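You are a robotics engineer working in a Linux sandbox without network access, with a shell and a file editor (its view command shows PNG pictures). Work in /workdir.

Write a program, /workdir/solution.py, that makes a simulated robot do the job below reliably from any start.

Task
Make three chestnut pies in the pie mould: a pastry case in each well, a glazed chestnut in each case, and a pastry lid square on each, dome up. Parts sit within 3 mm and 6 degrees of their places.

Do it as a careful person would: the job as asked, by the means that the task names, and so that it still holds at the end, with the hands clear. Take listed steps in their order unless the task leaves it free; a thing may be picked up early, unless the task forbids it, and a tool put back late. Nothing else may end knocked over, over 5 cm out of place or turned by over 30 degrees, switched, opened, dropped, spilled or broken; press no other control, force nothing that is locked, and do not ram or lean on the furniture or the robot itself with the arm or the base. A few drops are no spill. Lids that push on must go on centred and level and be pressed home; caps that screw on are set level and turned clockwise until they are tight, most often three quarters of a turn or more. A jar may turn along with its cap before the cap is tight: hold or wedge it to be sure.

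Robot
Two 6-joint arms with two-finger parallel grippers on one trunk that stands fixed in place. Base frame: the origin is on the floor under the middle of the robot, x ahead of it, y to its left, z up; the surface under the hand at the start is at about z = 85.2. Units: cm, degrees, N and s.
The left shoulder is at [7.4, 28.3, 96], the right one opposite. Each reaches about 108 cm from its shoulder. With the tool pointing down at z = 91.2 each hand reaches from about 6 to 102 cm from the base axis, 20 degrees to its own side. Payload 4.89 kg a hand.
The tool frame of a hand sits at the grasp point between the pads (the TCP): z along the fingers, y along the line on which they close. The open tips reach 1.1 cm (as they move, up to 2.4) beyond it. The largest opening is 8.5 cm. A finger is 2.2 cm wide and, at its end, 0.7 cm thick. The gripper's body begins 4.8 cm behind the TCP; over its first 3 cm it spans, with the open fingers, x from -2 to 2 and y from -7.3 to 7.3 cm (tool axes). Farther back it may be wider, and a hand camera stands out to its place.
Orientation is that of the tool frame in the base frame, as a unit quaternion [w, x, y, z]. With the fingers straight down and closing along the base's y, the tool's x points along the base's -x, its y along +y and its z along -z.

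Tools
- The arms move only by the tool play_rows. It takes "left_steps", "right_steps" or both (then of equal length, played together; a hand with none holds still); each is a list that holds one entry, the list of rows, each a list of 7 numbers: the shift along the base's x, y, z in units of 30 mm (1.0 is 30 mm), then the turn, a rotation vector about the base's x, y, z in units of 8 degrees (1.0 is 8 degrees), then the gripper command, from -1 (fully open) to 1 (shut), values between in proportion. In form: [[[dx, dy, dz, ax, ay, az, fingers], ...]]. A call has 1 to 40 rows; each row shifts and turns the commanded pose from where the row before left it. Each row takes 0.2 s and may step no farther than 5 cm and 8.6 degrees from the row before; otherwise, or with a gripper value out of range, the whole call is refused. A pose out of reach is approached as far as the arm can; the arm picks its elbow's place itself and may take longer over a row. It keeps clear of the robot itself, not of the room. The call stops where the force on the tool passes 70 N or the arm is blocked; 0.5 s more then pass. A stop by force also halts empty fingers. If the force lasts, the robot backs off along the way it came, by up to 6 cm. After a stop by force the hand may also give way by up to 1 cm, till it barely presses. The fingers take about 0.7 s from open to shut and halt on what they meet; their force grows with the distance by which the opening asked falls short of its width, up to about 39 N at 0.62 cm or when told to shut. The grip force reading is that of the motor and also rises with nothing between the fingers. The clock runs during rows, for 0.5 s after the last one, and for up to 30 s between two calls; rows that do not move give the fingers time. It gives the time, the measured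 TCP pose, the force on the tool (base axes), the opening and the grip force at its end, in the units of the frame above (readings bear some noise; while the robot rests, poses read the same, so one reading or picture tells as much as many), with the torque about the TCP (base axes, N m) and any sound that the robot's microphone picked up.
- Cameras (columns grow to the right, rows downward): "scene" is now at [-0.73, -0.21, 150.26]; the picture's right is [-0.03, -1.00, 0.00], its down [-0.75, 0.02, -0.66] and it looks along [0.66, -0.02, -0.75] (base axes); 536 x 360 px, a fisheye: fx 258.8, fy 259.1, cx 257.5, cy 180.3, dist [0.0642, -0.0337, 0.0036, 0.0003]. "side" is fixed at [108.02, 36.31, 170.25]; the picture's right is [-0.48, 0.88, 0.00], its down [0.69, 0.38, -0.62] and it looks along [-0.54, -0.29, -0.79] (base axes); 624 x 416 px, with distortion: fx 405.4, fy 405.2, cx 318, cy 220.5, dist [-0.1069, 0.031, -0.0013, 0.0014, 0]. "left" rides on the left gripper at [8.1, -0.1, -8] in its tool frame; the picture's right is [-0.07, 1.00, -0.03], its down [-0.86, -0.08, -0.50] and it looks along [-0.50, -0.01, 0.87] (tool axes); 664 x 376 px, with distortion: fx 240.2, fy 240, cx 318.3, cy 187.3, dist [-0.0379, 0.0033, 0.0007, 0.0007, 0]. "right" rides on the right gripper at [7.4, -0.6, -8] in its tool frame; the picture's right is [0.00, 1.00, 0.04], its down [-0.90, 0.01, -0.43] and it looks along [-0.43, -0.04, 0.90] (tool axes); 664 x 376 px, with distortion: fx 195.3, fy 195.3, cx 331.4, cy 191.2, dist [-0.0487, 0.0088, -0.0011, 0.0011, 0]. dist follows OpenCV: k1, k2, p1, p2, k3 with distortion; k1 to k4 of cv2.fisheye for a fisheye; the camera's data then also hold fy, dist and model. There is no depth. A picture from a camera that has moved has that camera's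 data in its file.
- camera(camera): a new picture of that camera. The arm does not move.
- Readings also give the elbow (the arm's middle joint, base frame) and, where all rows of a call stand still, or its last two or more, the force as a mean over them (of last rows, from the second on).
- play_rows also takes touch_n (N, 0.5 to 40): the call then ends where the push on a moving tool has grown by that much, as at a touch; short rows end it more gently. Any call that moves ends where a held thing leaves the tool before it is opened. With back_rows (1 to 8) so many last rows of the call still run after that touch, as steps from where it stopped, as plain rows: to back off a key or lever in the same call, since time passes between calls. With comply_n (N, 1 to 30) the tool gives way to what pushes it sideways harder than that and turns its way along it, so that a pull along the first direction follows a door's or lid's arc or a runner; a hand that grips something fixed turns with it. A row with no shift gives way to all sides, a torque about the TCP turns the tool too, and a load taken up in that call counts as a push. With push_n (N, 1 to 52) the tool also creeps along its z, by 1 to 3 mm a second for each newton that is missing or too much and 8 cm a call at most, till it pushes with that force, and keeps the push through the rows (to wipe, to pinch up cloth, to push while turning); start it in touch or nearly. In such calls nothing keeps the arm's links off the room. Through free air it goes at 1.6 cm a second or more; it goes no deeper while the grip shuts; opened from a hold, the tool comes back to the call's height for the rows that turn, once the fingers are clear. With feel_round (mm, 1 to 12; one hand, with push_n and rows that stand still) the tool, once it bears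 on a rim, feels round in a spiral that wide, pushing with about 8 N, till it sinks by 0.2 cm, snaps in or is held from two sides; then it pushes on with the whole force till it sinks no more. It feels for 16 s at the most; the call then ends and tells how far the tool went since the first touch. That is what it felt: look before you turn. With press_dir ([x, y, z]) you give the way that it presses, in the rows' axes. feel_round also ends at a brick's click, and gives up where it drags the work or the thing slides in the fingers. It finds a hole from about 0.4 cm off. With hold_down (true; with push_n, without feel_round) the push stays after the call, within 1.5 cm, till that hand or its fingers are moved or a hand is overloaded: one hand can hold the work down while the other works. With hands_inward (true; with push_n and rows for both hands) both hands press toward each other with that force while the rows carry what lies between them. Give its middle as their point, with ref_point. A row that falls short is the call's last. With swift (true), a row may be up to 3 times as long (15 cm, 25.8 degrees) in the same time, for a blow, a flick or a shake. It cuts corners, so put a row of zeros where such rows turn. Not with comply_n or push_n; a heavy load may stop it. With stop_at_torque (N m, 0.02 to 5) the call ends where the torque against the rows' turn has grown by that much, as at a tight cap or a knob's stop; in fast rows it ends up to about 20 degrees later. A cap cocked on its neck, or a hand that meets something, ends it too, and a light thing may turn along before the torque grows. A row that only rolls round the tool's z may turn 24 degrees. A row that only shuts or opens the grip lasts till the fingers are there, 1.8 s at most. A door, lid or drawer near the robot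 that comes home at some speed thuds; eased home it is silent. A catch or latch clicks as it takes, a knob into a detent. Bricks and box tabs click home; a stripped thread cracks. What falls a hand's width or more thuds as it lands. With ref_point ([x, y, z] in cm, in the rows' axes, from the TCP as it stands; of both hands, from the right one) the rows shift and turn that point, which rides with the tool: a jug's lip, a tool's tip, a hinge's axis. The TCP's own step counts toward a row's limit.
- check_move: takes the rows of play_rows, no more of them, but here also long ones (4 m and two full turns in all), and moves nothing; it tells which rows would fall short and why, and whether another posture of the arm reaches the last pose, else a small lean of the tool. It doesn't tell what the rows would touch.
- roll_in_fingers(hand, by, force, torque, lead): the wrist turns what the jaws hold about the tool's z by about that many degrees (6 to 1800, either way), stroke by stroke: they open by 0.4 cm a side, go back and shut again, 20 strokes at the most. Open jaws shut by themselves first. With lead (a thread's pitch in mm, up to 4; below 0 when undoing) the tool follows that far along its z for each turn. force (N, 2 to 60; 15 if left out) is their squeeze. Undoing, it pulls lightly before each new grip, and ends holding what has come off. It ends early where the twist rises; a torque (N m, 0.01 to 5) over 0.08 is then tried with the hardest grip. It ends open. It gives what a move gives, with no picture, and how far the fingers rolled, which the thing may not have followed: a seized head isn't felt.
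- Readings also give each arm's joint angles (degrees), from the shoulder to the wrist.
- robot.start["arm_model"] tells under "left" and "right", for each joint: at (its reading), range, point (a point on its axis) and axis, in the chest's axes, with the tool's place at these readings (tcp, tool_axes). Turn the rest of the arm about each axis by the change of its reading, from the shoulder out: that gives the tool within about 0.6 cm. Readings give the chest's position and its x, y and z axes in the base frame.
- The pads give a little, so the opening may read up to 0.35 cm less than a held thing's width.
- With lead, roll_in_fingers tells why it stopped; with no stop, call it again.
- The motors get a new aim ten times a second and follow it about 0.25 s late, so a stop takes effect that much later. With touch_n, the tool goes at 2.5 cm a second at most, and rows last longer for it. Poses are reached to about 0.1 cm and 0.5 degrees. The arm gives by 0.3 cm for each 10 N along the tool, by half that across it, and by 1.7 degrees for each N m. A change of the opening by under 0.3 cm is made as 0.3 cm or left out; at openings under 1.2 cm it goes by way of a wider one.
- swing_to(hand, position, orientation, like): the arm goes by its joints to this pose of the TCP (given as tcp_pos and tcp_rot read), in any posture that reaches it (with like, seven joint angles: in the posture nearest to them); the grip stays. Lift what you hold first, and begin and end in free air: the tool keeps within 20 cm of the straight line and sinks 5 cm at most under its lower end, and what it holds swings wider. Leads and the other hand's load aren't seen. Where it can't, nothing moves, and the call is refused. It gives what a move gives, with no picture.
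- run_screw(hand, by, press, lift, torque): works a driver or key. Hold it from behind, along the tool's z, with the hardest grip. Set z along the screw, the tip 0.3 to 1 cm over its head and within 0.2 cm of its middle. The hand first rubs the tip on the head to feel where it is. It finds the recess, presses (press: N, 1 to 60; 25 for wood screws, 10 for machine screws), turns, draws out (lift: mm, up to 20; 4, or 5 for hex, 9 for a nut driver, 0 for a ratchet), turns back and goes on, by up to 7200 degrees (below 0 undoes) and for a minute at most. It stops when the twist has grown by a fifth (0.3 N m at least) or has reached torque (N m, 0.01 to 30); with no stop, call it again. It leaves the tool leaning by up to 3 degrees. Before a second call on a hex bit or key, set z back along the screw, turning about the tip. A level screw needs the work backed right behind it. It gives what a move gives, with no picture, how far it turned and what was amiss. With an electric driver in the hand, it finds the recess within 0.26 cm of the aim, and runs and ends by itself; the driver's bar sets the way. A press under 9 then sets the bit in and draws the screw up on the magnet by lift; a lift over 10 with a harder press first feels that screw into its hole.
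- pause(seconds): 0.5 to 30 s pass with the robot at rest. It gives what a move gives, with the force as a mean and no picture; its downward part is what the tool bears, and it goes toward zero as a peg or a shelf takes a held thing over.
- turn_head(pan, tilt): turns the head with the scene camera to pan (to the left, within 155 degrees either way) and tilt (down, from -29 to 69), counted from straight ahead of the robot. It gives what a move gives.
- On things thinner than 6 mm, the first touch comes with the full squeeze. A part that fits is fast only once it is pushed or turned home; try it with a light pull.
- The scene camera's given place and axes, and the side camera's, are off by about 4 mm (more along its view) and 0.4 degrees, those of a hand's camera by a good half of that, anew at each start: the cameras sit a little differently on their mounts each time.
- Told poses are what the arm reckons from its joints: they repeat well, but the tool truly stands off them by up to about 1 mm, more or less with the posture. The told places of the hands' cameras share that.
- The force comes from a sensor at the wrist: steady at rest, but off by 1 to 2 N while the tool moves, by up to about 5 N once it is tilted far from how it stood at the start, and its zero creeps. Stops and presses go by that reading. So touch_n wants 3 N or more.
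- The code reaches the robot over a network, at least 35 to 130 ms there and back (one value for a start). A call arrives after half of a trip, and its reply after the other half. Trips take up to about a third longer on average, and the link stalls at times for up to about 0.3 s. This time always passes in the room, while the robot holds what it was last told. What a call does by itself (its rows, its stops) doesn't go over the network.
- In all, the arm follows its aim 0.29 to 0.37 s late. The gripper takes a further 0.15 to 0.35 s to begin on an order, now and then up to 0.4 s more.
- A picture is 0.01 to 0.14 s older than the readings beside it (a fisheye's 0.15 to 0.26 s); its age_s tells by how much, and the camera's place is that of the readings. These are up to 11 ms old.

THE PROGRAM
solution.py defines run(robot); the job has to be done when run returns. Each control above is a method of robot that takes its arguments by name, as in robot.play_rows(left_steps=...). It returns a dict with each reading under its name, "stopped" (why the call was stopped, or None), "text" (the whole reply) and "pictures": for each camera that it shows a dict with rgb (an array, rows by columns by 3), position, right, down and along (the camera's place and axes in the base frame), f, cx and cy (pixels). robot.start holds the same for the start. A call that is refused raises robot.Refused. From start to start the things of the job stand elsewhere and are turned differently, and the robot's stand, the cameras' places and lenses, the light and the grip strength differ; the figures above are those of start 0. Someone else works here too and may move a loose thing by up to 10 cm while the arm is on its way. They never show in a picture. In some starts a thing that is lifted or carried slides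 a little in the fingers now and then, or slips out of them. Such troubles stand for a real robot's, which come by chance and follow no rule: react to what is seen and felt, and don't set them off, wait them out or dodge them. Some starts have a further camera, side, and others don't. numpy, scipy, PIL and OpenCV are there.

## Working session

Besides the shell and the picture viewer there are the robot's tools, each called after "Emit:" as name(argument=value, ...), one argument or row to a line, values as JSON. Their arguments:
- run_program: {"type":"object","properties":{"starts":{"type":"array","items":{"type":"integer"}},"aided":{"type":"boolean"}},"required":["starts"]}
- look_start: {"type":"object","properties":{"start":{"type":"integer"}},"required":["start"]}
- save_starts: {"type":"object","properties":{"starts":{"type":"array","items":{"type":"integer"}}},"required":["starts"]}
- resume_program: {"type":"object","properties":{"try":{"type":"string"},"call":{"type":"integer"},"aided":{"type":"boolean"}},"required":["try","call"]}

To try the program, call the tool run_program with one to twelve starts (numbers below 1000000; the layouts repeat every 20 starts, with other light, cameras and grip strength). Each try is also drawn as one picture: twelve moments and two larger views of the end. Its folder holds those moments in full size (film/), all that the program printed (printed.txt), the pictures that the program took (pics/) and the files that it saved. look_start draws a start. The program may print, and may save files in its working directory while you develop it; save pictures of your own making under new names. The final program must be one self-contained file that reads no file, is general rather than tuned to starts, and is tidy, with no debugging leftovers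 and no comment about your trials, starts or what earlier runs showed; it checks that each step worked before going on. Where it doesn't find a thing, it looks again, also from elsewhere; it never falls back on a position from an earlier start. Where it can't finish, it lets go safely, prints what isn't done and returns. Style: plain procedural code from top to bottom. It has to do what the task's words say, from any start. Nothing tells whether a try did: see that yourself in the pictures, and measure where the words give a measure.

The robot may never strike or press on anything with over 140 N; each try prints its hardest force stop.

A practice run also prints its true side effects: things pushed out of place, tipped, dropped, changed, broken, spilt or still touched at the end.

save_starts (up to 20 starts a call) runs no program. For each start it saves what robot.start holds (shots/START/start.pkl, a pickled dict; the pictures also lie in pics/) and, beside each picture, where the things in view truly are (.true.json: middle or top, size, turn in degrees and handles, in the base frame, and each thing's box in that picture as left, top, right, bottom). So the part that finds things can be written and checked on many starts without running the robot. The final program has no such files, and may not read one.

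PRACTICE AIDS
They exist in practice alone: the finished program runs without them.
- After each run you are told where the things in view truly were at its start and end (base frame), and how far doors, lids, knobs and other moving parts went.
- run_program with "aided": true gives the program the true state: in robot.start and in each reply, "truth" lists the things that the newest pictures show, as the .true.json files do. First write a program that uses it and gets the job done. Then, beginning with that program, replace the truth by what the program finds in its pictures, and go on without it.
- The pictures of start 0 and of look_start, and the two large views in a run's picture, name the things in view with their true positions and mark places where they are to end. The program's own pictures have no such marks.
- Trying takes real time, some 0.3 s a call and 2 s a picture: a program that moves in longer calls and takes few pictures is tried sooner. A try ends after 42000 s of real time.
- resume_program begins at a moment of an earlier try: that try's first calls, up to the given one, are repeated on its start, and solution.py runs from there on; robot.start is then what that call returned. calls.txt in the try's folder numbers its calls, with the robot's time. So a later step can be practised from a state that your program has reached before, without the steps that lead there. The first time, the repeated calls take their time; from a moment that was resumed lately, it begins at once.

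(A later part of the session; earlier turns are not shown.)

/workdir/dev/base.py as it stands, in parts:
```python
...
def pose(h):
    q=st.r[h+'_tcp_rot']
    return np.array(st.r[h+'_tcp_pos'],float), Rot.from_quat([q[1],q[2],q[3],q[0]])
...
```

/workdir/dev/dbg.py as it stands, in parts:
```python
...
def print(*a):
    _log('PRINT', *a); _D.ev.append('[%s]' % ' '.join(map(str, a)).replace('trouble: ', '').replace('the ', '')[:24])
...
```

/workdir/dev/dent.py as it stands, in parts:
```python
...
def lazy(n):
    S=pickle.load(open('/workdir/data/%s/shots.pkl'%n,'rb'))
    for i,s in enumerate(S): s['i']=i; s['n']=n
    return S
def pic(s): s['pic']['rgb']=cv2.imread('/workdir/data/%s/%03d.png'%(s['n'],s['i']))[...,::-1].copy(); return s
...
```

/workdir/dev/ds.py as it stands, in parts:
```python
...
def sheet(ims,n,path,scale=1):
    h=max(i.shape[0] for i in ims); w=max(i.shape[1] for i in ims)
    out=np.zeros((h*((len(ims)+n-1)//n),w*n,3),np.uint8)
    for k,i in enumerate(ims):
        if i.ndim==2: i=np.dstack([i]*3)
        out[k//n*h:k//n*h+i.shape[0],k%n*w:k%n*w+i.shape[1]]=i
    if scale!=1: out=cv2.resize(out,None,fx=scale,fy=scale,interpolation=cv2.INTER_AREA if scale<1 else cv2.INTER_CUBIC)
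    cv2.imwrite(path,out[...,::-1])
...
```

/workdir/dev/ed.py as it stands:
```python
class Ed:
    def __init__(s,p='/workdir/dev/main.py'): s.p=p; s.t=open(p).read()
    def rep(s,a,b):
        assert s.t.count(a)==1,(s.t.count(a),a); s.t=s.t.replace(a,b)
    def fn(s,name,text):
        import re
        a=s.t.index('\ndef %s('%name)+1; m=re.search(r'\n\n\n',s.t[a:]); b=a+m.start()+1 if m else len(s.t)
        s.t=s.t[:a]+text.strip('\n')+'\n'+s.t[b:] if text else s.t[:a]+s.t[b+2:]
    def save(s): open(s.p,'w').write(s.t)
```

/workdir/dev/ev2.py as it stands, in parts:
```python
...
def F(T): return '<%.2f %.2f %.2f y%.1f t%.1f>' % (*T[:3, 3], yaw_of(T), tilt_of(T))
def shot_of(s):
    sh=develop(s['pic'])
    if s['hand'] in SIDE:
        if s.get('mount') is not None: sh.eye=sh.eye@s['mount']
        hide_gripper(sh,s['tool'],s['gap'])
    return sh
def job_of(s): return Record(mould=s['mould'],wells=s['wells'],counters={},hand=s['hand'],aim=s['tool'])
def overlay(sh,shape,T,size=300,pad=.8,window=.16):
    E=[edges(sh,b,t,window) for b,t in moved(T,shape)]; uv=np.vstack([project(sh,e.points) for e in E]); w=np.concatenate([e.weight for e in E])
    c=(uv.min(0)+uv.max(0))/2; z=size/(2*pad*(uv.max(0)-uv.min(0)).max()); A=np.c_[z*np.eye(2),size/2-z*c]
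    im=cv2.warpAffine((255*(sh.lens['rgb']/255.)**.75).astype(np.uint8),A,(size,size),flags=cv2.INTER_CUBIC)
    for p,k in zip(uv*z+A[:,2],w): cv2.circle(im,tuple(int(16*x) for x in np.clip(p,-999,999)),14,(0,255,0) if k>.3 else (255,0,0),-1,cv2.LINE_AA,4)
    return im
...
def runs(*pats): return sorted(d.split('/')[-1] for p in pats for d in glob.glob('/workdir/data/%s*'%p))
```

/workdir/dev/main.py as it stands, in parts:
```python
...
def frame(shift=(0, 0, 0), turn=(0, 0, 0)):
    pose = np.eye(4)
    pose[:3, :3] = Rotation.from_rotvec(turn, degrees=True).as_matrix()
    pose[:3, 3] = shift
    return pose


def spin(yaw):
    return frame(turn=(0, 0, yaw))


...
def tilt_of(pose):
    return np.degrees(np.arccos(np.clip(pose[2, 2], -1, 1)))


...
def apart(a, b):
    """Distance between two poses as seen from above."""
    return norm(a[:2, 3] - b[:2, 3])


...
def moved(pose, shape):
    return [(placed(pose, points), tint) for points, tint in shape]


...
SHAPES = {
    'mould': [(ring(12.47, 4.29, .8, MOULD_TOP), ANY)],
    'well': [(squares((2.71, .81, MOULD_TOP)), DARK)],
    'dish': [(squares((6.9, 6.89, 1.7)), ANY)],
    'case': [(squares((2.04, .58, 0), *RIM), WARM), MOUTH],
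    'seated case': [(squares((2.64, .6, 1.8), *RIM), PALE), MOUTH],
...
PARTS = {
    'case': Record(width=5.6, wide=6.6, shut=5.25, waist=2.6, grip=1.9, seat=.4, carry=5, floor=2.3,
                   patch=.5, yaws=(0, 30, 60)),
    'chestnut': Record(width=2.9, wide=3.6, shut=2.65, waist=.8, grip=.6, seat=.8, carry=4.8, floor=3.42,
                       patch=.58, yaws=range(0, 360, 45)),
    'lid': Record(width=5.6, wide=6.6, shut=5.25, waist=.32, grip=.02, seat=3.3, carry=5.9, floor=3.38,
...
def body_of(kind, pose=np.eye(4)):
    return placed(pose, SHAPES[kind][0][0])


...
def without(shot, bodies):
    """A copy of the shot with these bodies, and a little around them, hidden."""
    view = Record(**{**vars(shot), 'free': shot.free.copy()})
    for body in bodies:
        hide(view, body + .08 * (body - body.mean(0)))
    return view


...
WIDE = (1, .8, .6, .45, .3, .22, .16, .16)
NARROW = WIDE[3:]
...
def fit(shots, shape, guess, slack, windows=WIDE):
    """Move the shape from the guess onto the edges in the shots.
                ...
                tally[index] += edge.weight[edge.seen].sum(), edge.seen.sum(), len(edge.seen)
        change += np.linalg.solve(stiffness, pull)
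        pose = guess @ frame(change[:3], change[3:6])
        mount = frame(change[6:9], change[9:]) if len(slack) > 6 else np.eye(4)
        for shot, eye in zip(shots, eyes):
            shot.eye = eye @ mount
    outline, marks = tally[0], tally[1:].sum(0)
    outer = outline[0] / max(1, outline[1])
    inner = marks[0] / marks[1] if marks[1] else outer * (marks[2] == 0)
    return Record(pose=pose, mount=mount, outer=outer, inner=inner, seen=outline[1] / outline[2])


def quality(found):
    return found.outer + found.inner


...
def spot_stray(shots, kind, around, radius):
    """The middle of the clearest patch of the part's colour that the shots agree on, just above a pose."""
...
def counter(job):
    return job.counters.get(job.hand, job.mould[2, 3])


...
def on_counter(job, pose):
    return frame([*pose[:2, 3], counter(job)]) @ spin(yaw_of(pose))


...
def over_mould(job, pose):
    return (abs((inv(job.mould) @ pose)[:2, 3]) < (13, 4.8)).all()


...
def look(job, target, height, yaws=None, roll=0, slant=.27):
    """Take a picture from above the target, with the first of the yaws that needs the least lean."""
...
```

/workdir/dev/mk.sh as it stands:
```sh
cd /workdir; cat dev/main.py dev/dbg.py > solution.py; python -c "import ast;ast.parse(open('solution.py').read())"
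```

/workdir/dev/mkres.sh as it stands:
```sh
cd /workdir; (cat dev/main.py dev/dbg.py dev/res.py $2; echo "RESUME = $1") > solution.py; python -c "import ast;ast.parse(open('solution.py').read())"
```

```bash
cd /workdir/dev; cp main.py main_v6.py; cat > t48.py <<'E'
from dent import *
import time
def sv(shots,kind,middles):
    centre = frame((0, 0, body_of(kind)[:, 2].max() / 2))
    shape, slack = moved(inv(centre), SHAPES[kind]), (1, 1, 1, 25, 25, 25)
    guesses = [middle @ spin(side) @ frame(turn=(0, tilt, 0)) @ spin(yaw) for middle in middles
               for side, tilt, yaw in product(range(0, 360, 60), range(0, 180, 32), PARTS[kind].yaws[::2])]
    rough = sorted((fit(shots, shape, guess, slack, WIDE[:5]) for guess in guesses), key=quality)
    return max((fit(shots, shape, f.pose, slack, NARROW) for f in rough[-12:]), key=quality)
for n in runs(*sys.argv[1:]):
    S=lazy(n); last=None
    for s in S:
        if 'survey' not in s or len(s['survey'])!=3: continue
        kind,around,known=s['survey']; i=s['i']
        T=[t for x in S[i-2:i+1] for t in x['truth'] or [] if t['name'].endswith(kind)]
        if not T or kind=='chestnut': continue
        t=min(T,key=lambda t:norm(t['centre']-around[:3,3]))
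        shots=[shot_of(pic(x)) for x in S[i-2:i+1]]; base=frame([*around[:2,3],s['mould'][2,3]])
        a=spot_stray([without(x,known) for x in shots],kind,base,.7*PARTS[kind].width)
        if a is None: print(n,i,kind,'no stray',norm(t['centre']-around[:3,3])); continue
        b=spot_stray(shots,kind,frame([*a[:2,3],base[2,3]]),.5*PARTS[kind].width)
        print(n,i,kind,'t%d'%t['tilt'],a[:3,3]-t['centre'],None if b is None else b[:3,3]-t['centre'],flush=True)
E
python3 t48.py 02 03 04
```

```text
028_start306 3 lid t180 [-0.12 -0.02  1.06] [-0.17 -0.07  1.06]
029_start312 3 lid t37 [-0.12 -0.37 -0.42] [ 0.08 -0.42 -0.42]
029_start312 12 lid no stray 12.81245898550954
029_start312 19 lid no stray 14.259630337300166
030_start310 3 lid t64 [-0.07  0.03 -0.97] [-0.62  0.48 -0.47]
030_start310 7 lid t0 [-3.74 16.81  0.53] [-3.04 17.76  0.53]
031_start400 11 case t0 [ 3.87 -7.64 -0.65] [ 3.57 -7.69 -0.65]
031_start400 16 case t0 [  5.82 -16.54  -0.65] [  5.77 -17.09  -0.65]
031_start400 20 case no stray 13.028322101500418
031_start400 25 case t0 [ -2.73 -19.16  -0.05] [ -2.78 -19.21  -0.05]
031_start400 29 case t76 [-0.2   0.42  1.05] [-0.25  0.37  1.05]
031_start400 33 case t76 [-0.1   0.02  0.55] [-0.15 -0.03  0.55]
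031_start400 41 case t0 [-29.08 -10.58  -0.45] [-29.13 -10.63  -0.45]
031_start400 46 case t15 [15.55 -0.51 -0.55] [15.5  -0.56 -0.55]
031_start400 127 lid t153 [-0.1  -0.08  0.65] [-0.15 -0.13  0.65]
031_start405 11 case t76 [ 0.2  -0.19  0.07] [ 0.15 -0.24  0.07]
031_start405 15 case t0 [ 8.71 -0.55 -0.53] [ 8.91 -0.6  -0.53]
031_start405 26 case t0 [  9.85 -14.58  -1.03] [ 10.3  -14.63  -1.53]
031_start405 103 lid t26 [ 0.48 -0.04 -0.03] [ 0.18 -0.09 -0.03]
031_start405 107 lid t0 [  6.16 -16.64   2.97] [  7.86 -17.69   2.47]
031_start405 114 lid t0 [-0.14 -0.1  -0.03] [-0.19  0.1  -0.03]
031_start405 120 lid t15 [-0.17 -0.49 -0.33] [-0.22 -0.29  0.17]
031_start405 126 lid t29 [ 0.37  0.06 -0.13] [ 0.32  0.01 -0.13]
031_start414 11 case t0 [ 0.15 -0.04  0.9 ] [-0.15 -0.09  0.9 ]
031_start414 30 case t0 [-24.61  14.79  -0.4 ] [-24.66  14.74  -0.4 ]
031_start414 34 case t0 [-15.65  -5.47  -0.6 ] [-15.7   -5.52  -0.6 ]
031_start414 41 case t76 [ 0.04 -0.02  0.9 ] [ 0.24 -0.07  0.4 ]
031_start418 21 case t22 [-0.24  1.43 -0.33] [0.21 0.63 0.17]
031_start418 137 lid t0 [-10.96   6.65  -1.03] [-11.01   6.1   -1.03]
031_start418 142 lid t0 [-11.44   6.07   0.47] [-11.74   5.52   0.47]
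031_start418 147 lid t0 [-11.44   6.59  -0.53] [-11.24   5.79  -0.03]
031_start418 152 lid t0 [-12.45   6.06   0.47] [-12.5    5.76   0.47]
031_start418 157 lid no stray 13.9972335289654
031_start418 162 lid t0 [-12.46   6.07   0.47] [-12.51   5.27   0.47]
031_start418 167 lid no stray 13.989242691166922
031_start418 172 lid no stray 13.837328579448302
031_start418 177 lid no stray 13.628302644001133
031_start418 182 lid no stray 13.290431577756054
031_start418 187 lid no stray 14.022520400127547
031_start418 192 lid t0 [-12.43   6.32   0.47] [-12.48   6.02   0.47]
031_start418 197 lid t0 [-12.17   6.55   0.47] [-12.22   6.     0.47]
031_start418 202 lid t0 [-11.92   6.57  -0.03] [-11.72   6.02  -0.03]
031_start418 207 lid t0 [-12.18   6.55   0.47] [-12.23   6.     0.47]
031_start418 212 lid t0 [-12.2    6.58   0.47] [-12.5    6.03   0.47]
031_start418 217 lid t0 [-12.19   6.58   0.47] [-12.24   6.03   0.47]
031_start418 222 lid t0 [-12.2    6.57   0.47] [-12.5    6.02   0.47]
031_start418 227 lid t0 [-12.93  -3.96   0.47] [-13.23  -5.01   0.47]
031_start418 232 lid t0 [-12.96   8.06  -0.03] [-13.26   7.51   0.47]
031_start418 239 lid t0 [-10.41   6.56  -1.03] [-10.46   6.51  -1.03]
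031_start418 251 lid t0 [-10.94   5.46  -0.53] [-10.99   6.66  -1.03]
031_start418 256 lid no stray 14.012606651147538
031_start418 261 lid t0 [-12.43   6.33   0.47] [-12.48   6.03   0.47]
031_start418 266 lid t0 [-11.94   5.82   0.47] [-11.74   5.27  -0.03]
031_start418 271 lid no stray 13.990326212248254
031_start418 276 lid no stray 13.810723912058652
031_start418 281 lid t0 [-11.42   6.08  -0.03] [-11.72   5.53  -0.03]
031_start418 286 lid no stray 13.99664814542288
031_start418 291 lid t0 [-12.44   6.3    0.47] [-12.74   6.     0.47]
031_start418 296 lid t0 [-11.43   5.81   0.47] [-11.73   5.26  -0.03]
031_start418 301 lid no stray 13.645447775321092
031_start418 306 lid no stray 14.015935413801282
031_start418 311 lid t0 [-11.46   6.05   0.47] [-11.76   5.75   0.47]
031_start418 316 lid no stray 13.269387822290845
031_start418 321 lid t0 [-12.93  -3.68   0.47] [-13.23  -4.73   0.47]
031_start418 326 lid t0 [-11.2    7.33  -1.03] [-11.25   7.53  -1.03]
031_start418 331 lid t0 [-12.19   6.33   0.47] [-12.49   5.78   0.47]
031_start418 336 lid no stray 13.999382954651416
031_start418 341 lid t0 [-11.41   5.8    0.47] [-11.71   5.5   -0.03]
031_start418 346 lid t0 [-12.18   6.33   0.47] [-12.48   6.03   0.47]
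031_start418 351 lid t0 [-12.21   6.57   0.47] [-12.26   6.27   0.47]
031_start418 356 lid t0 [-12.21   6.57   0.47] [-12.51   6.02   0.47]
033_start415 15 case t76 [-0.14 -0.16  0.48] [0.06 0.04 0.48]
033_start415 31 case t0 [13.96 -9.84 -0.62] [13.91 -9.89 -0.62]
033_start416 27 case t76 [ 0.2  -0.05  0.09] [ 0.15 -0.1   0.09]
033_start418 15 case t76 [ 0.07 -0.14  0.57] [-0.23 -0.19  1.07]
033_start418 23 case t0 [  6.03 -15.61  -0.93] [  5.98 -15.66  -0.93]
033_start418 32 case t76 [0.11 0.28 0.57] [0.06 0.23 0.57]
033_start418 120 lid t15 [ 1.39  0.66 -1.93] [-0.91 -0.89  0.07]
033_start418 131 lid t15 [ 1.45  0.53 -1.93] [-0.85 -1.02  0.07]
033_start418 136 lid t15 [ 1.41  0.46 -1.93] [-0.89 -0.84  0.07]
036_start504 294 case t15 [-0.2  -0.36 -0.26] [-0.25 -0.16 -0.26]
042_start410 55 lid no stray 3.1534132797686167
043_start412 15 case t0 [ 7.65 -3.32 -0.66] [ 7.85 -3.37 -0.66]
043_start412 27 case t0 [-16.99 -16.7   -0.46] [-17.04 -16.75  -0.46]
043_start412 101 lid t31 [ 0.44 -0.04 -0.36] [ 0.39 -0.09 -0.36]
043_start417 15 case t163 [-0.16 -0.16 -0.02] [-0.21  0.04 -0.02]
043_start417 20 case t76 [-0.23 -0.17  0.48] [-0.28 -0.22  0.48]
043_start417 25 case t0 [ 0.09 -0.12  0.88] [ 0.04 -0.17  0.88]
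043_start417 38 case t76 [-0.04 -0.37  0.48] [-0.09 -0.42 -0.02]
043_start417 52 case t0 [-9.24  7.43 -0.52] [-9.04  7.38 -0.52]
043_start417 70 case t0 [-14.01  -2.38  -0.52] [-14.06  -2.43  -0.52]
043_start417 78 case t0 [-7.04 -8.66  0.58] [-6.09 -9.71  0.08]
043_start417 84 case t0 [-14.03  -2.49  -0.52] [-14.08  -2.54  -0.52]
043_start417 139 lid t16 [ 1.74 -0.03 -2.12] [-0.81 -0.58 -0.12]
043_start417 150 lid t16 [ 1.85 -0.26 -2.12] [-0.7  -0.56 -0.12]
043_start417 155 lid t16 [ 1.83 -0.57 -2.12] [-0.72 -0.37 -0.12]
043_start417 160 lid t16 [ 1.61 -0.44 -2.12] [-0.94 -0.49 -0.12]
043_start417 188 lid t16 [ 1.84  0.4  -2.1 ] [-0.71 -0.65 -0.1 ]
043_start417 193 lid t16 [ 1.87  0.54 -2.1 ] [-0.68 -0.51 -0.1 ]
043_start417 198 lid t16 [ 1.9   0.43 -2.1 ] [-0.65 -0.62 -0.1 ]
043_start419 23 case t76 [-0.08 -0.12  0.5 ] [-0.13 -0.17  0.5 ]
043_start419 82 lid t27 [ 0.19  0.25 -0.3 ] [ 0.39  0.2  -0.3 ]
043_start419 117 lid t27 [-0.07 -0.49 -0.1 ] [-0.12 -0.29 -0.1 ]
```

```bash
cd /workdir/dev; python3 - <<'E'
from ed import *
e=Ed()
e.fn('survey','''
def survey(job, kind, around, known):
    """Measure from three sides how a part lies, whichever way up; None if there is no such part."""
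    part, shots = PARTS[kind], [look(job, around, 17, roll=roll, slant=.7) for roll in (0, -100, 100)]
    beside = spot_stray([without(shot, known) for shot in shots], kind, on_counter(job, around), .7 * part.width)
    if beside is None:
        return None
    # What shows beside the known things may be only the edge of a part that lies on them.
    whole = spot_stray(shots, kind, on_counter(job, beside), .5 * part.width)
    centre = frame((0, 0, body_of(kind)[:, 2].max() / 2))
    shape, slack = moved(inv(centre), SHAPES[kind]), (1, 1, 1, 25, 25, 25)
    guesses = [middle @ spin(side) @ frame(turn=(0, tilt, 0)) @ spin(yaw)
               for middle in (beside, whole) if middle is not None
               for side, tilt, yaw in product(range(0, 360, 60), range(0, 180, 32), part.yaws[::2])]
    rough = sorted((fit(shots, shape, guess, slack, WIDE[:5]) for guess in guesses), key=quality)
    found = max((fit(shots, shape, f.pose, slack, NARROW) for f in rough[-12:]), key=quality)
    return found.pose @ inv(centre) if found.outer > .45 and max(found.outer, found.inner) > .68 else None
''')
e.save()
E
cat > t49.py <<'E'
from dent import *
import time
for n in runs(*sys.argv[1:]):
    S=lazy(n); last=None
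    for s in S:
        if 'survey' not in s or len(s['survey'])!=3: continue
        kind,around,known=s['survey']; i=s['i']
        T=[t for x in S[i-2:i+1] for t in x['truth'] or [] if t['name'].endswith(kind)]
        if not T or (n=='031_start418' and i>150): continue
        shots=iter([shot_of(pic(x)) for x in S[i-2:i+1]]); main.look=lambda *a,**k: next(shots)
        t0=time.time(); r=survey(job_of(s),kind,around,known)
        at=around if r is None else r@frame((0,0,body_of(kind)[:,2].max()/2))
        t=min(T,key=lambda t:norm(t['centre']-at[:3,3]))
        d=norm(t['centre']-at[:3,3])
        if r is None and d>6: continue
        print(n[:3],n[-3:],i,kind[:2],'t%d'%t['tilt'],None if r is None else 't%.0f'%tilt_of(r),'d%.1f'%d,'m%.1f'%apart(at,around),'%.0fs'%(time.time()-t0),end=' | ',flush=True)
E
(python3 t49.py 02 030 031 > /tmp/o1 &  python3 t49.py 033 036 037 038 039 04 > /tmp/o2; wait); cat /tmp/o1 /tmp/o2; grep -n "pic 15[01]\|pic 13[5-9]\|FAULT" ../runs/043_start417/log.txt; cat res.py
```

```text
028 306 3 li t180 t179 d0.1 m0.4 6s | 029 312 3 li t37 t37 d0.1 m0.3 6s | 030 310 3 li t64 t64 d0.0 m0.8 5s | 031 400 29 ca t76 t76 d0.2 m0.8 4s | 031 400 33 ca t76 t75 d0.1 m3.6 4s | 031 400 77 ch t0 t4 d0.2 m0.0 4s | 031 400 82 ch t0 t3 d0.1 m0.0 4s | 031 400 87 ch t0 t2 d0.2 m0.1 4s | 031 400 96 ch t146 t147 d0.1 m0.1 4s | 031 400 101 ch t0 t1 d0.2 m0.0 5s | 031 400 127 li t153 t153 d0.1 m0.8 5s | 031 405 11 ca t76 t76 d0.1 m0.3 3s | 031 405 41 ch t146 t146 d0.1 m0.1 4s | 031 405 45 ch t0 t177 d0.5 m0.0 4s | 031 405 55 ch t0 t2 d0.1 m0.0 4s | 031 405 66 ch t0 t2 d0.0 m0.0 4s | 031 405 70 ch t154 t154 d0.0 m0.1 4s | 031 405 74 ch t154 t152 d0.0 m0.0 4s | 031 405 78 ch t0 t1 d0.1 m0.2 4s | 031 405 82 ch t146 t146 d0.0 m0.2 4s | 031 405 86 ch t0 t3 d0.1 m0.0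 4s | 031 405 103 li t26 t26 d0.0 m0.4 5s | 031 405 114 li t0 t179 d0.9 m2.2 5s | 031 405 120 li t15 t15 d0.1 m2.7 6s | 031 405 126 li t29 t28 d0.1 m0.5 5s | 031 414 11 ca t0 t0 d0.1 m1.1 4s | 031 414 41 ca t76 t76 d0.2 m0.5 3s | 031 414 55 ch t0 t1 d0.1 m0.1 4s | 031 414 60 ch t0 t179 d0.5 m0.0 4s | 031 414 65 ch t0 t177 d0.5 m0.2 4s | 031 414 70 ch t149 t144 d0.0 m0.2 4s | 031 414 74 ch t148 t146 d0.1 m0.2 4s | 031 414 78 ch t148 t144 d0.1 m0.3 4s | 031 414 82 ch t0 t178 d0.5 m0.1 4s | 031 414 87 ch t148 t147 d0.1 m0.1 4s | 031 414 91 ch t148 t142 d0.1 m0.1 4s | 031 414 99 ch t0 t1 d0.1 m0.1 4s | 031 414 103 ch t146 t147 d0.1 m0.1 4s | 031 414 107 ch t0 t1 d0.1 m0.0 4s | 031 414 111 ch t154 t154 d0.1 m0.3 4s | 031 414 115 ch t67 t65 d0.1 m0.3 5s | 031 414 120 ch t0 t1 d0.1 m0.1 4s | 031 414 125 ch t0 t1 d0.1 m0.0 4s | 031 414 129 ch t0 t3 d0.1 m0.0 4s | 031 414 133 ch t0 t1 d0.1 m0.0 4s | 031 414 142 ch t0 t180 d0.5 m0.1 4s | 031 414 147 ch t0 t1 d0.1 m0.0 4s | 031 414 156 ch t85 t87 d0.0 m0.2 4s | 031 414 160 ch t85 t87 d0.1 m0.3 4s | 031 414 164 ch t0 t0 d0.1 m0.0 4s | 031 418 21 ca t22 t22 d0.1 m3.0 4s | 031 418 35 ch t0 t3 d0.0 m0.0 4s | 031 418 40 ch t53 t53 d0.0 m0.3 4s | 031 418 44 ch t53 t53 d0.0 m0.3 4s | 031 418 48 ch t0 t2 d0.0 m0.0 4s | 031 418 53 ch t0 t3 d0.0 m0.1 4s | 031 418 57 ch t0 t0 d0.1 m0.0 4s | 031 418 62 ch t154 t154 d0.1 m0.1 4s | 031 418 66 ch t0 t1 d0.0 m0.0 4s | 031 418 76 ch t0 t2 d0.1 m0.0 4s | 031 418 81 ch t0 t2 d0.0 m0.0 4s | 031 418 86 ch t0 t2 d0.1 m0.0 4s | 031 418 94 ch t0 t177 d0.4 m0.0 4s | 031 418 98 ch t66 t67 d0.0 m0.6 4s | 031 418 102 ch t0 t2 d0.0 m0.0 4s | 031 418 106 ch t72 t73 d0.0 m0.8 4s | 031 418 110 ch t0 t2 d0.1 m0.0 4s | 033 415 15 ca t76 t76 d0.2 m0.5 4s | 033 415 58 ch t146 t144 d0.1 m0.2 4s | 033 415 62 ch t146 t146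 d0.1 m0.1 4s | 033 415 66 ch t146 t146 d0.1 m0.2 4s | 033 415 70 ch t146 t146 d0.2 m0.2 5s | 033 415 74 ch t146 t35 d0.4 m0.1 5s | 033 415 78 ch t146 t146 d0.1 m0.1 4s | 033 415 84 ch t0 t177 d0.5 m0.0 4s | 033 415 89 ch t0 t2 d0.1 m0.0 4s | 033 416 27 ca t76 t76 d0.2 m0.0 4s | 033 416 54 ch t146 t147 d0.1 m0.2 4s | 033 416 58 ch t0 t3 d0.2 m0.0 5s | 033 416 67 ch t0 t1 d0.1 m0.0 5s | 033 416 72 ch t0 t180 d0.4 m0.0 5s | 033 416 82 ch t0 t2 d0.1 m0.0 4s | 033 418 15 ca t76 t75 d0.1 m0.4 4s | 033 418 32 ca t76 t76 d0.1 m0.3 4s | 033 418 60 ch t146 t147 d0.0 m0.2 4s | 033 418 64 ch t0 t2 d0.1 m0.1 4s | 033 418 72 ch t0 t176 d0.4 m0.0 4s | 033 418 77 ch t0 t1 d0.0 m0.0 4s | 033 418 84 ch t101 t99 d0.1 m0.5 4s | 033 418 88 ch t0 t2 d0.0 m0.0 4s | 033 418 96 ch t0 t2 d0.1 m0.0 5s | 033 418 101 ch t0 t177 d0.4 m0.0 5s | 033 418 120 li t15 None d2.3 m0.0 5s | 033 418 131 li t15 None d2.4 m0.0 5s | 033 418 136 li t15 None d2.4 m0.0 6s | 036 504 294 ca t15 t15 d0.1 m0.2 3s | 042 410 55 li t0 None d3.2 m0.0 0s | 043 412 15 ca t0 t1 d8.7 m2.8 3s | 043 412 52 ch t0 t3 d0.2 m0.1 4s | 043 412 57 ch t0 t4 d0.2 m0.1 4s | 043 412 67 ch t0 t179 d0.6 m0.0 4s | 043 412 75 ch t0 t2 d0.1 m0.0 5s | 043 412 101 li t31 t31 d0.1 m0.4 6s | 043 417 15 ca t163 t161 d0.1 m0.2 3s | 043 417 20 ca t76 t75 d0.1 m0.2 3s | 043 417 25 ca t0 t0 d0.1 m3.8 4s | 043 417 38 ca t76 t76 d0.1 m0.2 4s | 043 417 113 ch t0 t177 d0.5 m0.0 4s | 043 417 118 ch t0 t2 d0.1 m0.0 4s | 043 417 139 li t16 None d2.8 m0.0 5s | 043 417 150 li t16 None d2.6 m0.0 5s | 043 417 155 li t16 t16 d0.0 m1.5 5s | 043 417 160 li t16 None d2.9 m0.0 5s | 043 417 188 li t16 None d2.9 m0.0 5s | 043 417 193 li t16 None d2.3 m0.0 5s | 043 417 198 li t16 None d2.9 m0.0 5s | 043 419 23 ca t76 t76 d0.1 m0.5 4s | 043 419 60 ch t140 t141 d0.1 m0.1 4s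 | 043 419 64 ch t0 t178 d0.4 m0.0 4s | 043 419 82 li t27 t27 d0.1 m0.4 5s | 043 419 117 li t27 t26 d0.1 m0.4 5s | 26:62 FAULT <64.91 -11.24 93.26 y-46.9 t0.3>
135:274 FAULT <66.28 -10.20 93.33 y-12.1 t0.0>
191:381 FAULT <69.72 -1.46 96.29 y61.0 t0.0>
476:844 FAULT <54.75 -5.69 95.08 y41.4 t0.1>
578:1040 FAULT <68.61 -11.76 92.30 y-44.6 t0.1>
594:1055   pic 135 bring
596:1057   pic 136 strays
601:1059   pic 137 survey
602:1064   pic 138 survey
603:1072   pic 139 survey
639:1144   pic 150 survey
643:1151   pic 151 bring


# ---- resuming
import re
_use2, _fill2, _review2 = use, fill, review
def use(job, hand):
    if job.hand is None:
        name, kind, index, xy = RESUME; S = pickle.load(open('/workdir/data/%s/shots.pkl' % name, 'rb'))[:index + 1]; s = S[-1]
        job.mould, job.wells, job.mould_seen, job.slipped = s['mould'], s['wells'], True, kind
        if 'state' in s: vars(job).update(s['state'])
        else:
            for q in S:
                if q['tag'] == 'pick': job.mounts[q['hand']], job.counters[q['hand']] = q['mount'], q['mould'][2, 3]
            job.cleared = [frame([float(v) for v in m]) for m in re.findall(r'PICK  case way\(\w+ c\d+ <(\S+) (\S+) (\S+) y\S+ t0.0', open('/workdir/runs/%s/log.txt' % name).read())[:3]]
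        _use2(job, s['hand']); _D.first = True
    elif not _D.first: _use2(job, hand)
def fill(job, kind, spots):
    if _D.first and kind != RESUME[1]: return
    if _D.first: spots = [spot_at(job, kind, frame((*RESUME[3], 0)), 2)]; _D.first = False
    _fill2(job, kind, spots)
def review(job, kind): return [] if _D.first else _review2(job, kind)
```

```bash
cd /workdir/dev; cat > t50.py <<'E'
from dent import *
S=lazy('043_start417')
def shots_at(i): return [shot_of(pic(x)) for x in S[i-2:i+1]]
it=iter(shots_at(155)); main.look=lambda *a,**k: next(it)
P=survey(job_of(S[155]),*S[155]['survey']); print(F(P))
ims=[]
for i in (139,150,155,160,198):
    sh=shots_at(i)
    for nm in ('lid','seated lid'):
        f=fit(sh,SHAPES[nm],P,(1,1,1,25,25,25),NARROW); print(i,nm,F(f.pose),'o%.2f i%.2f'%(f.outer,f.inner))
    if i in (139,198): ims+=[overlay(x,SHAPES['lid'],P) for x in sh]
sheet(ims,3,'/workdir/v/b417.png')
E
python3 t50.py
```

```text
<65.37 -16.77 87.52 y49.7 t15.7>
139 lid <65.41 -16.46 87.51 y46.8 t15.9> o0.46 i0.94
139 seated lid <65.41 -16.46 87.50 y46.7 t15.6> o0.62 i0.94
150 lid <65.35 -16.76 87.52 y49.7 t15.8> o0.47 i0.92
150 seated lid <65.35 -16.76 87.51 y49.6 t15.5> o0.69 i0.92
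155 lid <65.37 -16.77 87.52 y49.6 t15.7> o0.46 i0.95
155 seated lid <65.37 -16.77 87.51 y49.5 t15.4> o0.67 i0.95
160 lid <65.35 -16.77 87.50 y49.8 t16.0> o0.46 i0.91
160 seated lid <65.35 -16.77 87.50 y49.6 t15.6> o0.65 i0.90
198 lid <65.40 -16.73 87.48 y49.9 t15.9> o0.35 i0.96
198 seated lid <65.40 -16.72 87.47 y49.9 t15.7> o0.61 i0.96
```

View /workdir/v/b417.png

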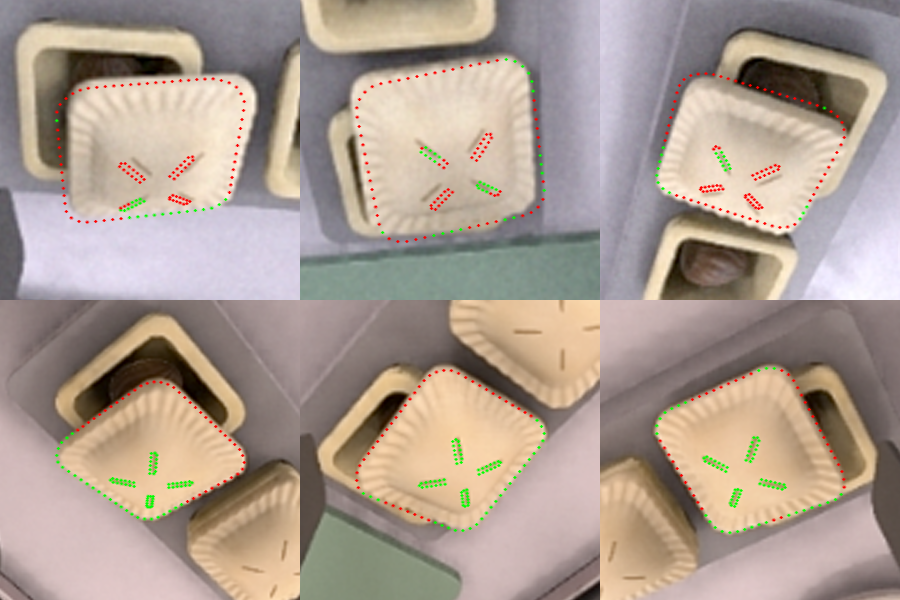

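```bash
cd /workdir/dev; python3 - <<'E'
from ed import *
e=Ed()
e.rep("    return found.pose @ inv(centre) if found.outer > .45 and max(found.outer, found.inner) > .68 else None","    return found.pose @ inv(centre) if found.outer > .68 or (found.inner > .68 and quality(found) > 1.15) else None")
e.save()
E
sed -i "s/if not T or (n/if kind=='chestnut' or not T or (n/; s/i>150/i>215/" t49.py
(python3 t49.py 02 030 031 > /tmp/o1 &  python3 t49.py 033 036 037 038 039 04 > /tmp/o2; wait); cat /tmp/o1 /tmp/o2
```

```text
028 306 3 li t180 t179 d0.1 m0.4 5s | 029 312 3 li t37 t37 d0.1 m0.3 5s | 030 310 3 li t64 t64 d0.0 m0.8 5s | 031 400 29 ca t76 t76 d0.2 m0.8 4s | 031 400 33 ca t76 t75 d0.1 m3.6 3s | 031 400 127 li t153 t153 d0.1 m0.8 5s | 031 405 11 ca t76 t76 d0.1 m0.3 3s | 031 405 103 li t26 t26 d0.0 m0.4 5s | 031 405 114 li t0 t179 d0.9 m2.2 5s | 031 405 120 li t15 t15 d0.1 m2.7 5s | 031 405 126 li t29 t28 d0.1 m0.5 5s | 031 414 11 ca t0 t0 d0.1 m1.1 3s | 031 414 41 ca t76 t76 d0.2 m0.5 3s | 031 418 21 ca t22 t22 d0.1 m3.0 3s | 033 415 15 ca t76 t76 d0.2 m0.5 3s | 033 416 27 ca t76 t76 d0.2 m0.0 4s | 033 418 15 ca t76 t75 d0.1 m0.4 4s | 033 418 32 ca t76 t76 d0.1 m0.3 3s | 033 418 120 li t15 None d2.3 m0.0 5s | 033 418 131 li t15 None d2.4 m0.0 5s | 033 418 136 li t15 None d2.4 m0.0 5s | 036 504 294 ca t15 t15 d0.1 m0.2 4s | 042 410 55 li t0 None d3.2 m0.0 0s | 043 412 15 ca t0 t1 d8.7 m2.8 3s | 043 412 101 li t31 t31 d0.1 m0.4 5s | 043 417 15 ca t163 t161 d0.1 m0.2 3s | 043 417 20 ca t76 t75 d0.1 m0.2 3s | 043 417 25 ca t0 t0 d0.1 m3.8 3s | 043 417 38 ca t76 t76 d0.1 m0.2 3s | 043 417 139 li t16 None d2.8 m0.0 5s | 043 417 150 li t16 None d2.6 m0.0 5s | 043 417 155 li t16 t16 d0.0 m1.5 5s | 043 417 160 li t16 None d2.9 m0.0 5s | 043 417 188 li t16 None d2.9 m0.0 5s |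 043 417 193 li t16 None d2.3 m0.0 5s | 043 417 198 li t16 None d2.9 m0.0 5s | 043 419 23 ca t76 t76 d0.1 m0.5 3s | 043 419 82 li t27 t27 d0.1 m0.4 5s | 043 419 117 li t27 t26 d0.1 m0.4 5s | 
```

```bash
cd /workdir/dev; cat > t51.py <<'E'
from dent import *
import time
kind='lid'; part=PARTS[kind]
for n,I in (('033_start418',(120,131,136)),('043_start417',(139,150,160,188,193,198)),('031_start405',(103,114,120)),('043_start419',(82,117))):
  S=lazy(n)
  for i in I:
    s=S[i]; _,around,known=s['survey']; job=job_of(s)
    t=min([t for x in S[i-2:i+1] for t in x['truth'] or [] if t['name'].endswith(kind)],key=lambda t:norm(t['centre']-around[:3,3]))
    shots=[shot_of(pic(x)) for x in S[i-2:i+1]]
    beside = spot_stray([without(shot, known) for shot in shots], kind, on_counter(job, around), .7 * part.width)
    whole = spot_stray(shots, kind, on_counter(job, beside), .5 * part.width)
    centre = frame((0, 0, body_of(kind)[:, 2].max() / 2)); out=[]
    for nm,jit in (('seated lid',0),('lid',1),('seated lid',1)):
        shape, slack = moved(inv(centre), SHAPES[nm]), (1, 1, 1, 25, 25, 25)
        guesses = [middle @ spin(side) @ frame((-jit*k,0,0),(0, tilt, 0)) @ spin(yaw)
               for k,middle in enumerate((beside, whole)) if middle is not None
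               for side, tilt, yaw in product(range(0, 360, 60), range(0, 180, 32), part.yaws[::2])]
        rough = sorted((fit(shots, shape, guess, slack, WIDE[:5]) for guess in guesses), key=quality)
        f = max((fit(shots, shape, f.pose, slack, NARROW) for f in rough[-12:]), key=quality)
        out.append('t%.0f d%.1f o%.2f i%.2f'%(tilt_of(f.pose),norm(f.pose[:3,3]-t['centre']),f.outer,f.inner))
    print(n,i,t['tilt'],over_mould(job,whole),*out,sep=' | ',flush=True)
E
python3 t51.py
```

```text
033_start418 | 120 | 15 | True | t62 d1.1 o0.11 i0.61 | t14 d0.1 o0.46 i0.97 | t14 d0.1 o0.68 i0.97
033_start418 | 131 | 15 | True | t61 d1.1 o0.10 i0.48 | t14 d0.1 o0.48 i0.98 | t14 d0.0 o0.70 i0.97
033_start418 | 136 | 15 | True | t167 d0.9 o0.64 i0.64 | t14 d0.1 o0.47 i0.96 | t14 d0.1 o0.67 i0.96
043_start417 | 139 | 16 | True | t16 d0.1 o0.62 i0.94 | t16 d0.1 o0.46 i0.94 | t16 d0.1 o0.62 i0.94
043_start417 | 150 | 16 | True | t16 d0.0 o0.69 i0.92 | t16 d0.0 o0.47 i0.92 | t15 d0.0 o0.69 i0.92
043_start417 | 160 | 16 | True | t16 d0.1 o0.65 i0.90 | t16 d0.1 o0.46 i0.91 | t16 d0.1 o0.65 i0.90
043_start417 | 188 | 16 | True | t163 d0.9 o0.62 i0.62 | t16 d0.1 o0.35 i0.96 | t16 d0.1 o0.61 i0.96
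043_start417 | 193 | 16 | True | t16 d0.1 o0.60 i0.95 | t16 d0.1 o0.34 i0.95 | t16 d0.1 o0.61 i0.96
043_start417 | 198 | 16 | True | t16 d0.1 o0.61 i0.96 | t16 d0.1 o0.35 i0.96 | t16 d0.1 o0.61 i0.96
031_start405 | 103 | 26 | False | t26 d0.0 o0.93 i0.86 | t26 d0.0 o0.84 i0.87 | t26 d0.0 o0.92 i0.86
031_start405 | 114 | 0 | False | t179 d0.9 o0.89 i0.89 | t0 d0.1 o0.90 i0.89 | t0 d0.1 o0.90 i0.89
031_start405 | 120 | 15 | False | t165 d1.0 o0.93 i0.93 | t165 d1.0 o0.90 i0.90 | t165 d1.0 o0.93 i0.93
043_start419 | 82 | 27 | False | t27 d0.1 o0.88 i0.96 | t27 d0.1 o0.68 i0.97 | t27 d0.1 o0.88 i0.96
043_start419 | 117 | 27 | False | t26 d0.1 o0.94 i0.96 | t26 d0.1 o0.83 i0.96 | t26 d0.1 o0.94 i0.96
```

```bash
cd /workdir/dev; python3 - <<'E'
from ed import *
e=Ed()
e.rep("""    guesses = [middle @ spin(side) @ frame(turn=(0, tilt, 0)) @ spin(yaw)
               for middle in (beside, whole) if middle is not None
""","""    guesses = [middle @ spin(side) @ frame((-doubt, 0, 0), (0, tilt, 0)) @ spin(yaw)
               for middle, doubt in ((beside, 0), (whole, 1)) if middle is not None
""")
e.rep("""    rough = sorted((fit(shots, shape, guess, slack, WIDE[:5]) for guess in guesses), key=quality)
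    found = max((fit(shots, shape, f.pose, slack, NARROW) for f in rough[-12:]), key=quality)
""","""    rough = sorted((fit(shots, shape, guess, slack, WIDE[:5]) for guess in guesses), key=quality)
    found = max((fit(shots, shape, f.pose, slack, NARROW) for f in rough[-24:]), key=quality)
""")
e.rep("""    inner = marks[0] / marks[1] if marks[1] else outer * (marks[2] == 0)
""","""    inner = marks[0] / max(1, marks[1]) if marks[2] else outer * (1 if len(shape) == 1 else .8)
""")
e.save()
E
sed -i "s/if kind=='chestnut' or not T/if not T/" t49.py
sed -i "s/        print(n\[:3\]/        if r is None or d>.25 and not (kind=='chestnut' and t['tilt']==0 and tilt_of(r)>170): print(n[:3]/" t49.py
(python3 t49.py 02 030 031 > /tmp/o1 &  python3 t49.py 033 036 037 038 039 04 > /tmp/o2; wait); cat /tmp/o1 /tmp/o2
```

```text
031 414 30 ca t0 t1 d28.9 m1.0 3s | 033 415 74 ch t146 t35 d0.4 m0.1 4s | 042 410 55 li t0 None d3.2 m0.0 0s | 043 412 15 ca t0 t1 d8.7 m2.8 3s | 
```

```bash
cd /workdir/dev; cat > t50.py <<'E'
from dent import *
ims=[]
for n,i in (('031_start414',30),('043_start412',15)):
    S=lazy(n); sh=[shot_of(pic(x)) for x in S[i-2:i+1]]; it=iter(sh); main.look=lambda *a,**k: next(it)
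    P=survey(job_of(S[i]),*S[i]['survey']); f=fit(sh,SHAPES['case'],P,(1,1,1,25,25,25),NARROW); print(F(P),S[i]['mould'][2,3],f.outer,f.inner,[(t['name'],t['centre']) for t in S[i]['truth'] if norm(t['centre']-P[:3,3])<6])
    ims+=[overlay(x,SHAPES['case'],P,pad=1.3) for x in sh]
sheet(ims,3,'/workdir/v/b417.png')
E
python3 t50.py
```

```text
<46.56 23.64 82.48 y-176.8 t1.0> 84.00116201147283 0.7318847104076198 0.3198825923389247 [('pastry lid', [46.5, 23.6, 85.6])]
<55.64 46.31 82.68 y49.8 t1.1> 84.13771360150987 0.8795376049592463 0.33852626231362226 [('pastry lid', [55.7, 46.3, 85.7])]
```

View /workdir/v/b417.png

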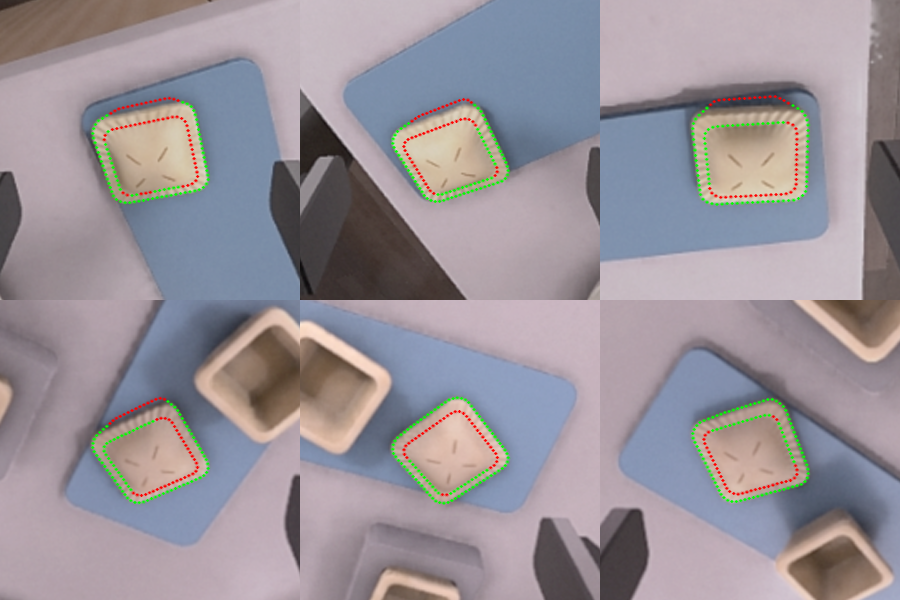

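```bash
cd /workdir/dev; python3 - <<'E'
from ed import *
e=Ed()
e.rep("""    return found.pose @ inv(centre) if found.outer > .68 or (found.inner > .68 and quality(found) > 1.15) else None
""","""    pose, clear = found.pose @ inv(centre), max(found.outer, found.inner) > .68 and quality(found) > 1.15
    return pose if clear and body_of(kind, pose)[:, 2].min() > counter(job) - .6 else None
""")
e.save()
E
(python3 t49.py 02 030 031 > /tmp/o1 &  python3 t49.py 033 036 037 038 039 04 > /tmp/o2; wait); cat /tmp/o1 /tmp/o2; sed -n 578,596p ../runs/043_start417/log.txt | cut -c1-150; awk '$0 ~ / 104[0-9]\.| 105[0-5]\./' ../runs/043_start417/calls.txt | cut -c1-100 | head -20;  head -3 ../runs/043_start417/calls.txt | cut -c1-200
```

```text
033 415 74 ch t146 t35 d0.4 m0.1 3s | 042 410 55 li t0 None d3.2 m0.0 0s | 1040 FAULT <68.61 -11.76 92.30 y-44.6 t0.1>
1043    grip 5.25 5.28 0.0 [-0.1, -0.3, 0.9] <69.16 -11.01 92.32 y-42.5 t0.0> err [0.02 0.01 0.03]
1045    grip 4.95 4.96 0.1 [-0.3, -0.1, 1.0] <69.16 -11.01 92.32 y-42.5 t0.0> err [0.02 0.01 0.03]
1045 PUT_BACK  lid
1047    grip 4.95 4.96 0.1 [-0.2, 0.1, 0.8] <69.16 -11.01 92.32 y-42.5 t0.0> err [0.02 0.01 0.03]
1049    grip 4.65 4.68 0.0 [-0.5, 0.1, 0.9] <69.16 -11.01 92.32 y-42.5 t0.0> err [0.02 0.01 0.03]
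1049    place  -> False
1052   pic 133 inspect
1052    track True <69.14 -11.06 84.37 y47.7 t0.0> o0.63 i0.91 s0.93
1052    inspect ('lid', 0) None 2 87.14 y48.1 t8.1> o0.53 i0.22 s1.00 TRUE [ 1.84 -1.19 -0.2  -1.69 16.  ]
1052    check  -> False
1053   pic 134 inspect
1053    track True <69.16 -11.03 84.32 y47.7 t0.0> o0.69 i0.76 s1.00
1053    inspect ('lid', 1) None 3 87.02 y47.2 t3.2> o0.97 i0.26 s1.00 TRUE None
1053    check  -> False
1053 BRING  lid [(45 -15 0.78), (69 -12 2.00)]
1055   pic 135 bring
1055    spot_parts lid -> [<74.14 -5.12 88.49 y47.7 t1.4> o0.77 i0.93 s1.00, <69.10 -11.00 87.14 y47.2 t6.7> o0.87 i0.38 s1.00]
1057   pic 136 strays
601 1041.0 s play_rows
602 1041.8 s play_rows
603 1042.7 s play_rows
604 1044.1 s play_rows
605 1045.0 s play_rows
606 1045.9 s play_rows
607 1046.7 s play_rows
608 1048.2 s play_rows
609 1049.0 s play_rows
610 1049.9 s play_rows
611 1051.5 s play_rows
612 1051.5 s camera
613 1053.2 s play_rows
614 1053.2 s camera
615 1054.7 s play_rows
616 1054.9 s camera
1 0.9 s play_rows
2 3.5 s play_rows
3 4.4 s play_rows
```

```bash
cd /workdir/dev; sh mkres.sh "'043_start417','lid',134,(69,-12)"
```

```text
(no output)
```

Emit:
resume_program(
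  try="043_start417",
  call=614,
  aided=true,
)

```text
start 417: the program ran to its end; ended at 1202 s after 89 calls; force stops 0; side effects: none; picture: runs/044_start417/film.png
truly, at the start (base frame, cm): pie mould middle [69.1, -10.9, 85.5], turned -132.0 degrees; pastry case middle [79.3, 23.1, 85.8], turned -53.0 degrees; glazed chestnut middle [52.8, -7.0, 85.9], turned 95.0 degrees; pastry lid middle [43.5, -14.9, 85.9], turned 129.0 degrees; pastry case middle [68.8, 6.2, 85.8], turned -50.0 degrees; glazed chestnut middle [51.3, 0.3, 85.9], turned 114.0 degrees; pastry lid middle [50.1, -22.2, 85.9], turned 43.0 degrees; pastry case middle [85.0, 1.1, 86.4], turned -11.0 degrees; glazed chestnut middle [48.4, -6.5, 85.9], turned -49.0 degrees; pastry lid middle [57.9, -26.9, 85.9], turned -47.0 degrees; shallow chestnut dish middle [51.7, -3.6, 85.2], turned 38.0 degrees; green board middle [51.4, -22.8, 84.7], turned 51.0 degrees; blue board middle [80.9, 7.5, 84.7], turned 44.0 degrees
truly, at the end (base frame, cm): pie mould middle [69.1, -10.9, 85.5], turned -132.0 degrees; pastry case middle [74.7, -4.8, 86.2], turned -132.0 degrees; glazed chestnut middle [74.6, -4.9, 86.2], turned 45.0 degrees; pastry lid middle [69.2, -10.9, 88.6], turned 138.0 degrees; pastry case middle [69.2, -11.0, 86.2], turned -42.0 degrees; glazed chestnut middle [63.6, -17.1, 86.2], turned 53.0 degrees; pastry lid middle [74.7, -4.9, 88.6], turned 48.0 degrees; pastry case middle [63.6, -17.0, 86.2], turned -42.0 degrees; glazed chestnut middle [69.2, -11.0, 86.2], turned 37.0 degrees; pastry lid middle [63.6, -17.0, 88.6], turned -132.0 degrees
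truly, parts that move: scale power button slides from 0 (shut) to 2 (open) mm: -0 at the start, -0 to -0 on the way, -0 at the end
li S(t16 true t16 d0.1) U(c4 l-5 r0) li li /
OK 0.06 0.15 0.10 | 0.14/y5 0.15/y-11 0.09 | 0.03 0.10 0.11 | 22 pics
```

```bash
cd /workdir/dev; cp main.py main_v7.py; sh mk.sh; ls ../runs/044_start417; grep -l "truly" ../runs/044_start417/* 2>/dev/null; ls *.py | tr '\n' ' '
```

```text
calls.txt
film
film.png
log.txt
pics
printed.txt
solution.py
aid.py base.py cam.py col.py dbg.py dent.py ds.py e1.py e10.py e11.py e2.py e3.py e4.py e40.py e41.py e42.py e43.py e44.py e5.py e6.py e7.py e8.py e9.py ed.py ev.py ev2.py faults.py main.py main_v1.py main_v2.py main_v3.py main_v4.py main_v5.py main_v6.py main_v7.py opt.py reach.py res.py shp.py t1.py t10.py t11.py t12.py t13.py t14.py t15.py t16.py t17.py t18.py t19.py t2.py t20.py t21.py t22.py t23.py t24.py t25.py t26.py t27.py t28.py t29.py t3.py t30.py t31.py t32.py t33.py t34.py t35.py t36.py t37.py t38.py t39.py t4.py t40.py t41.py t42.py t43.py t44.py t45.py t46.py t47.py t48.py t49.py t5.py t50.py t51.py t6.py t7.py t8.py t9.py vis.py 
```

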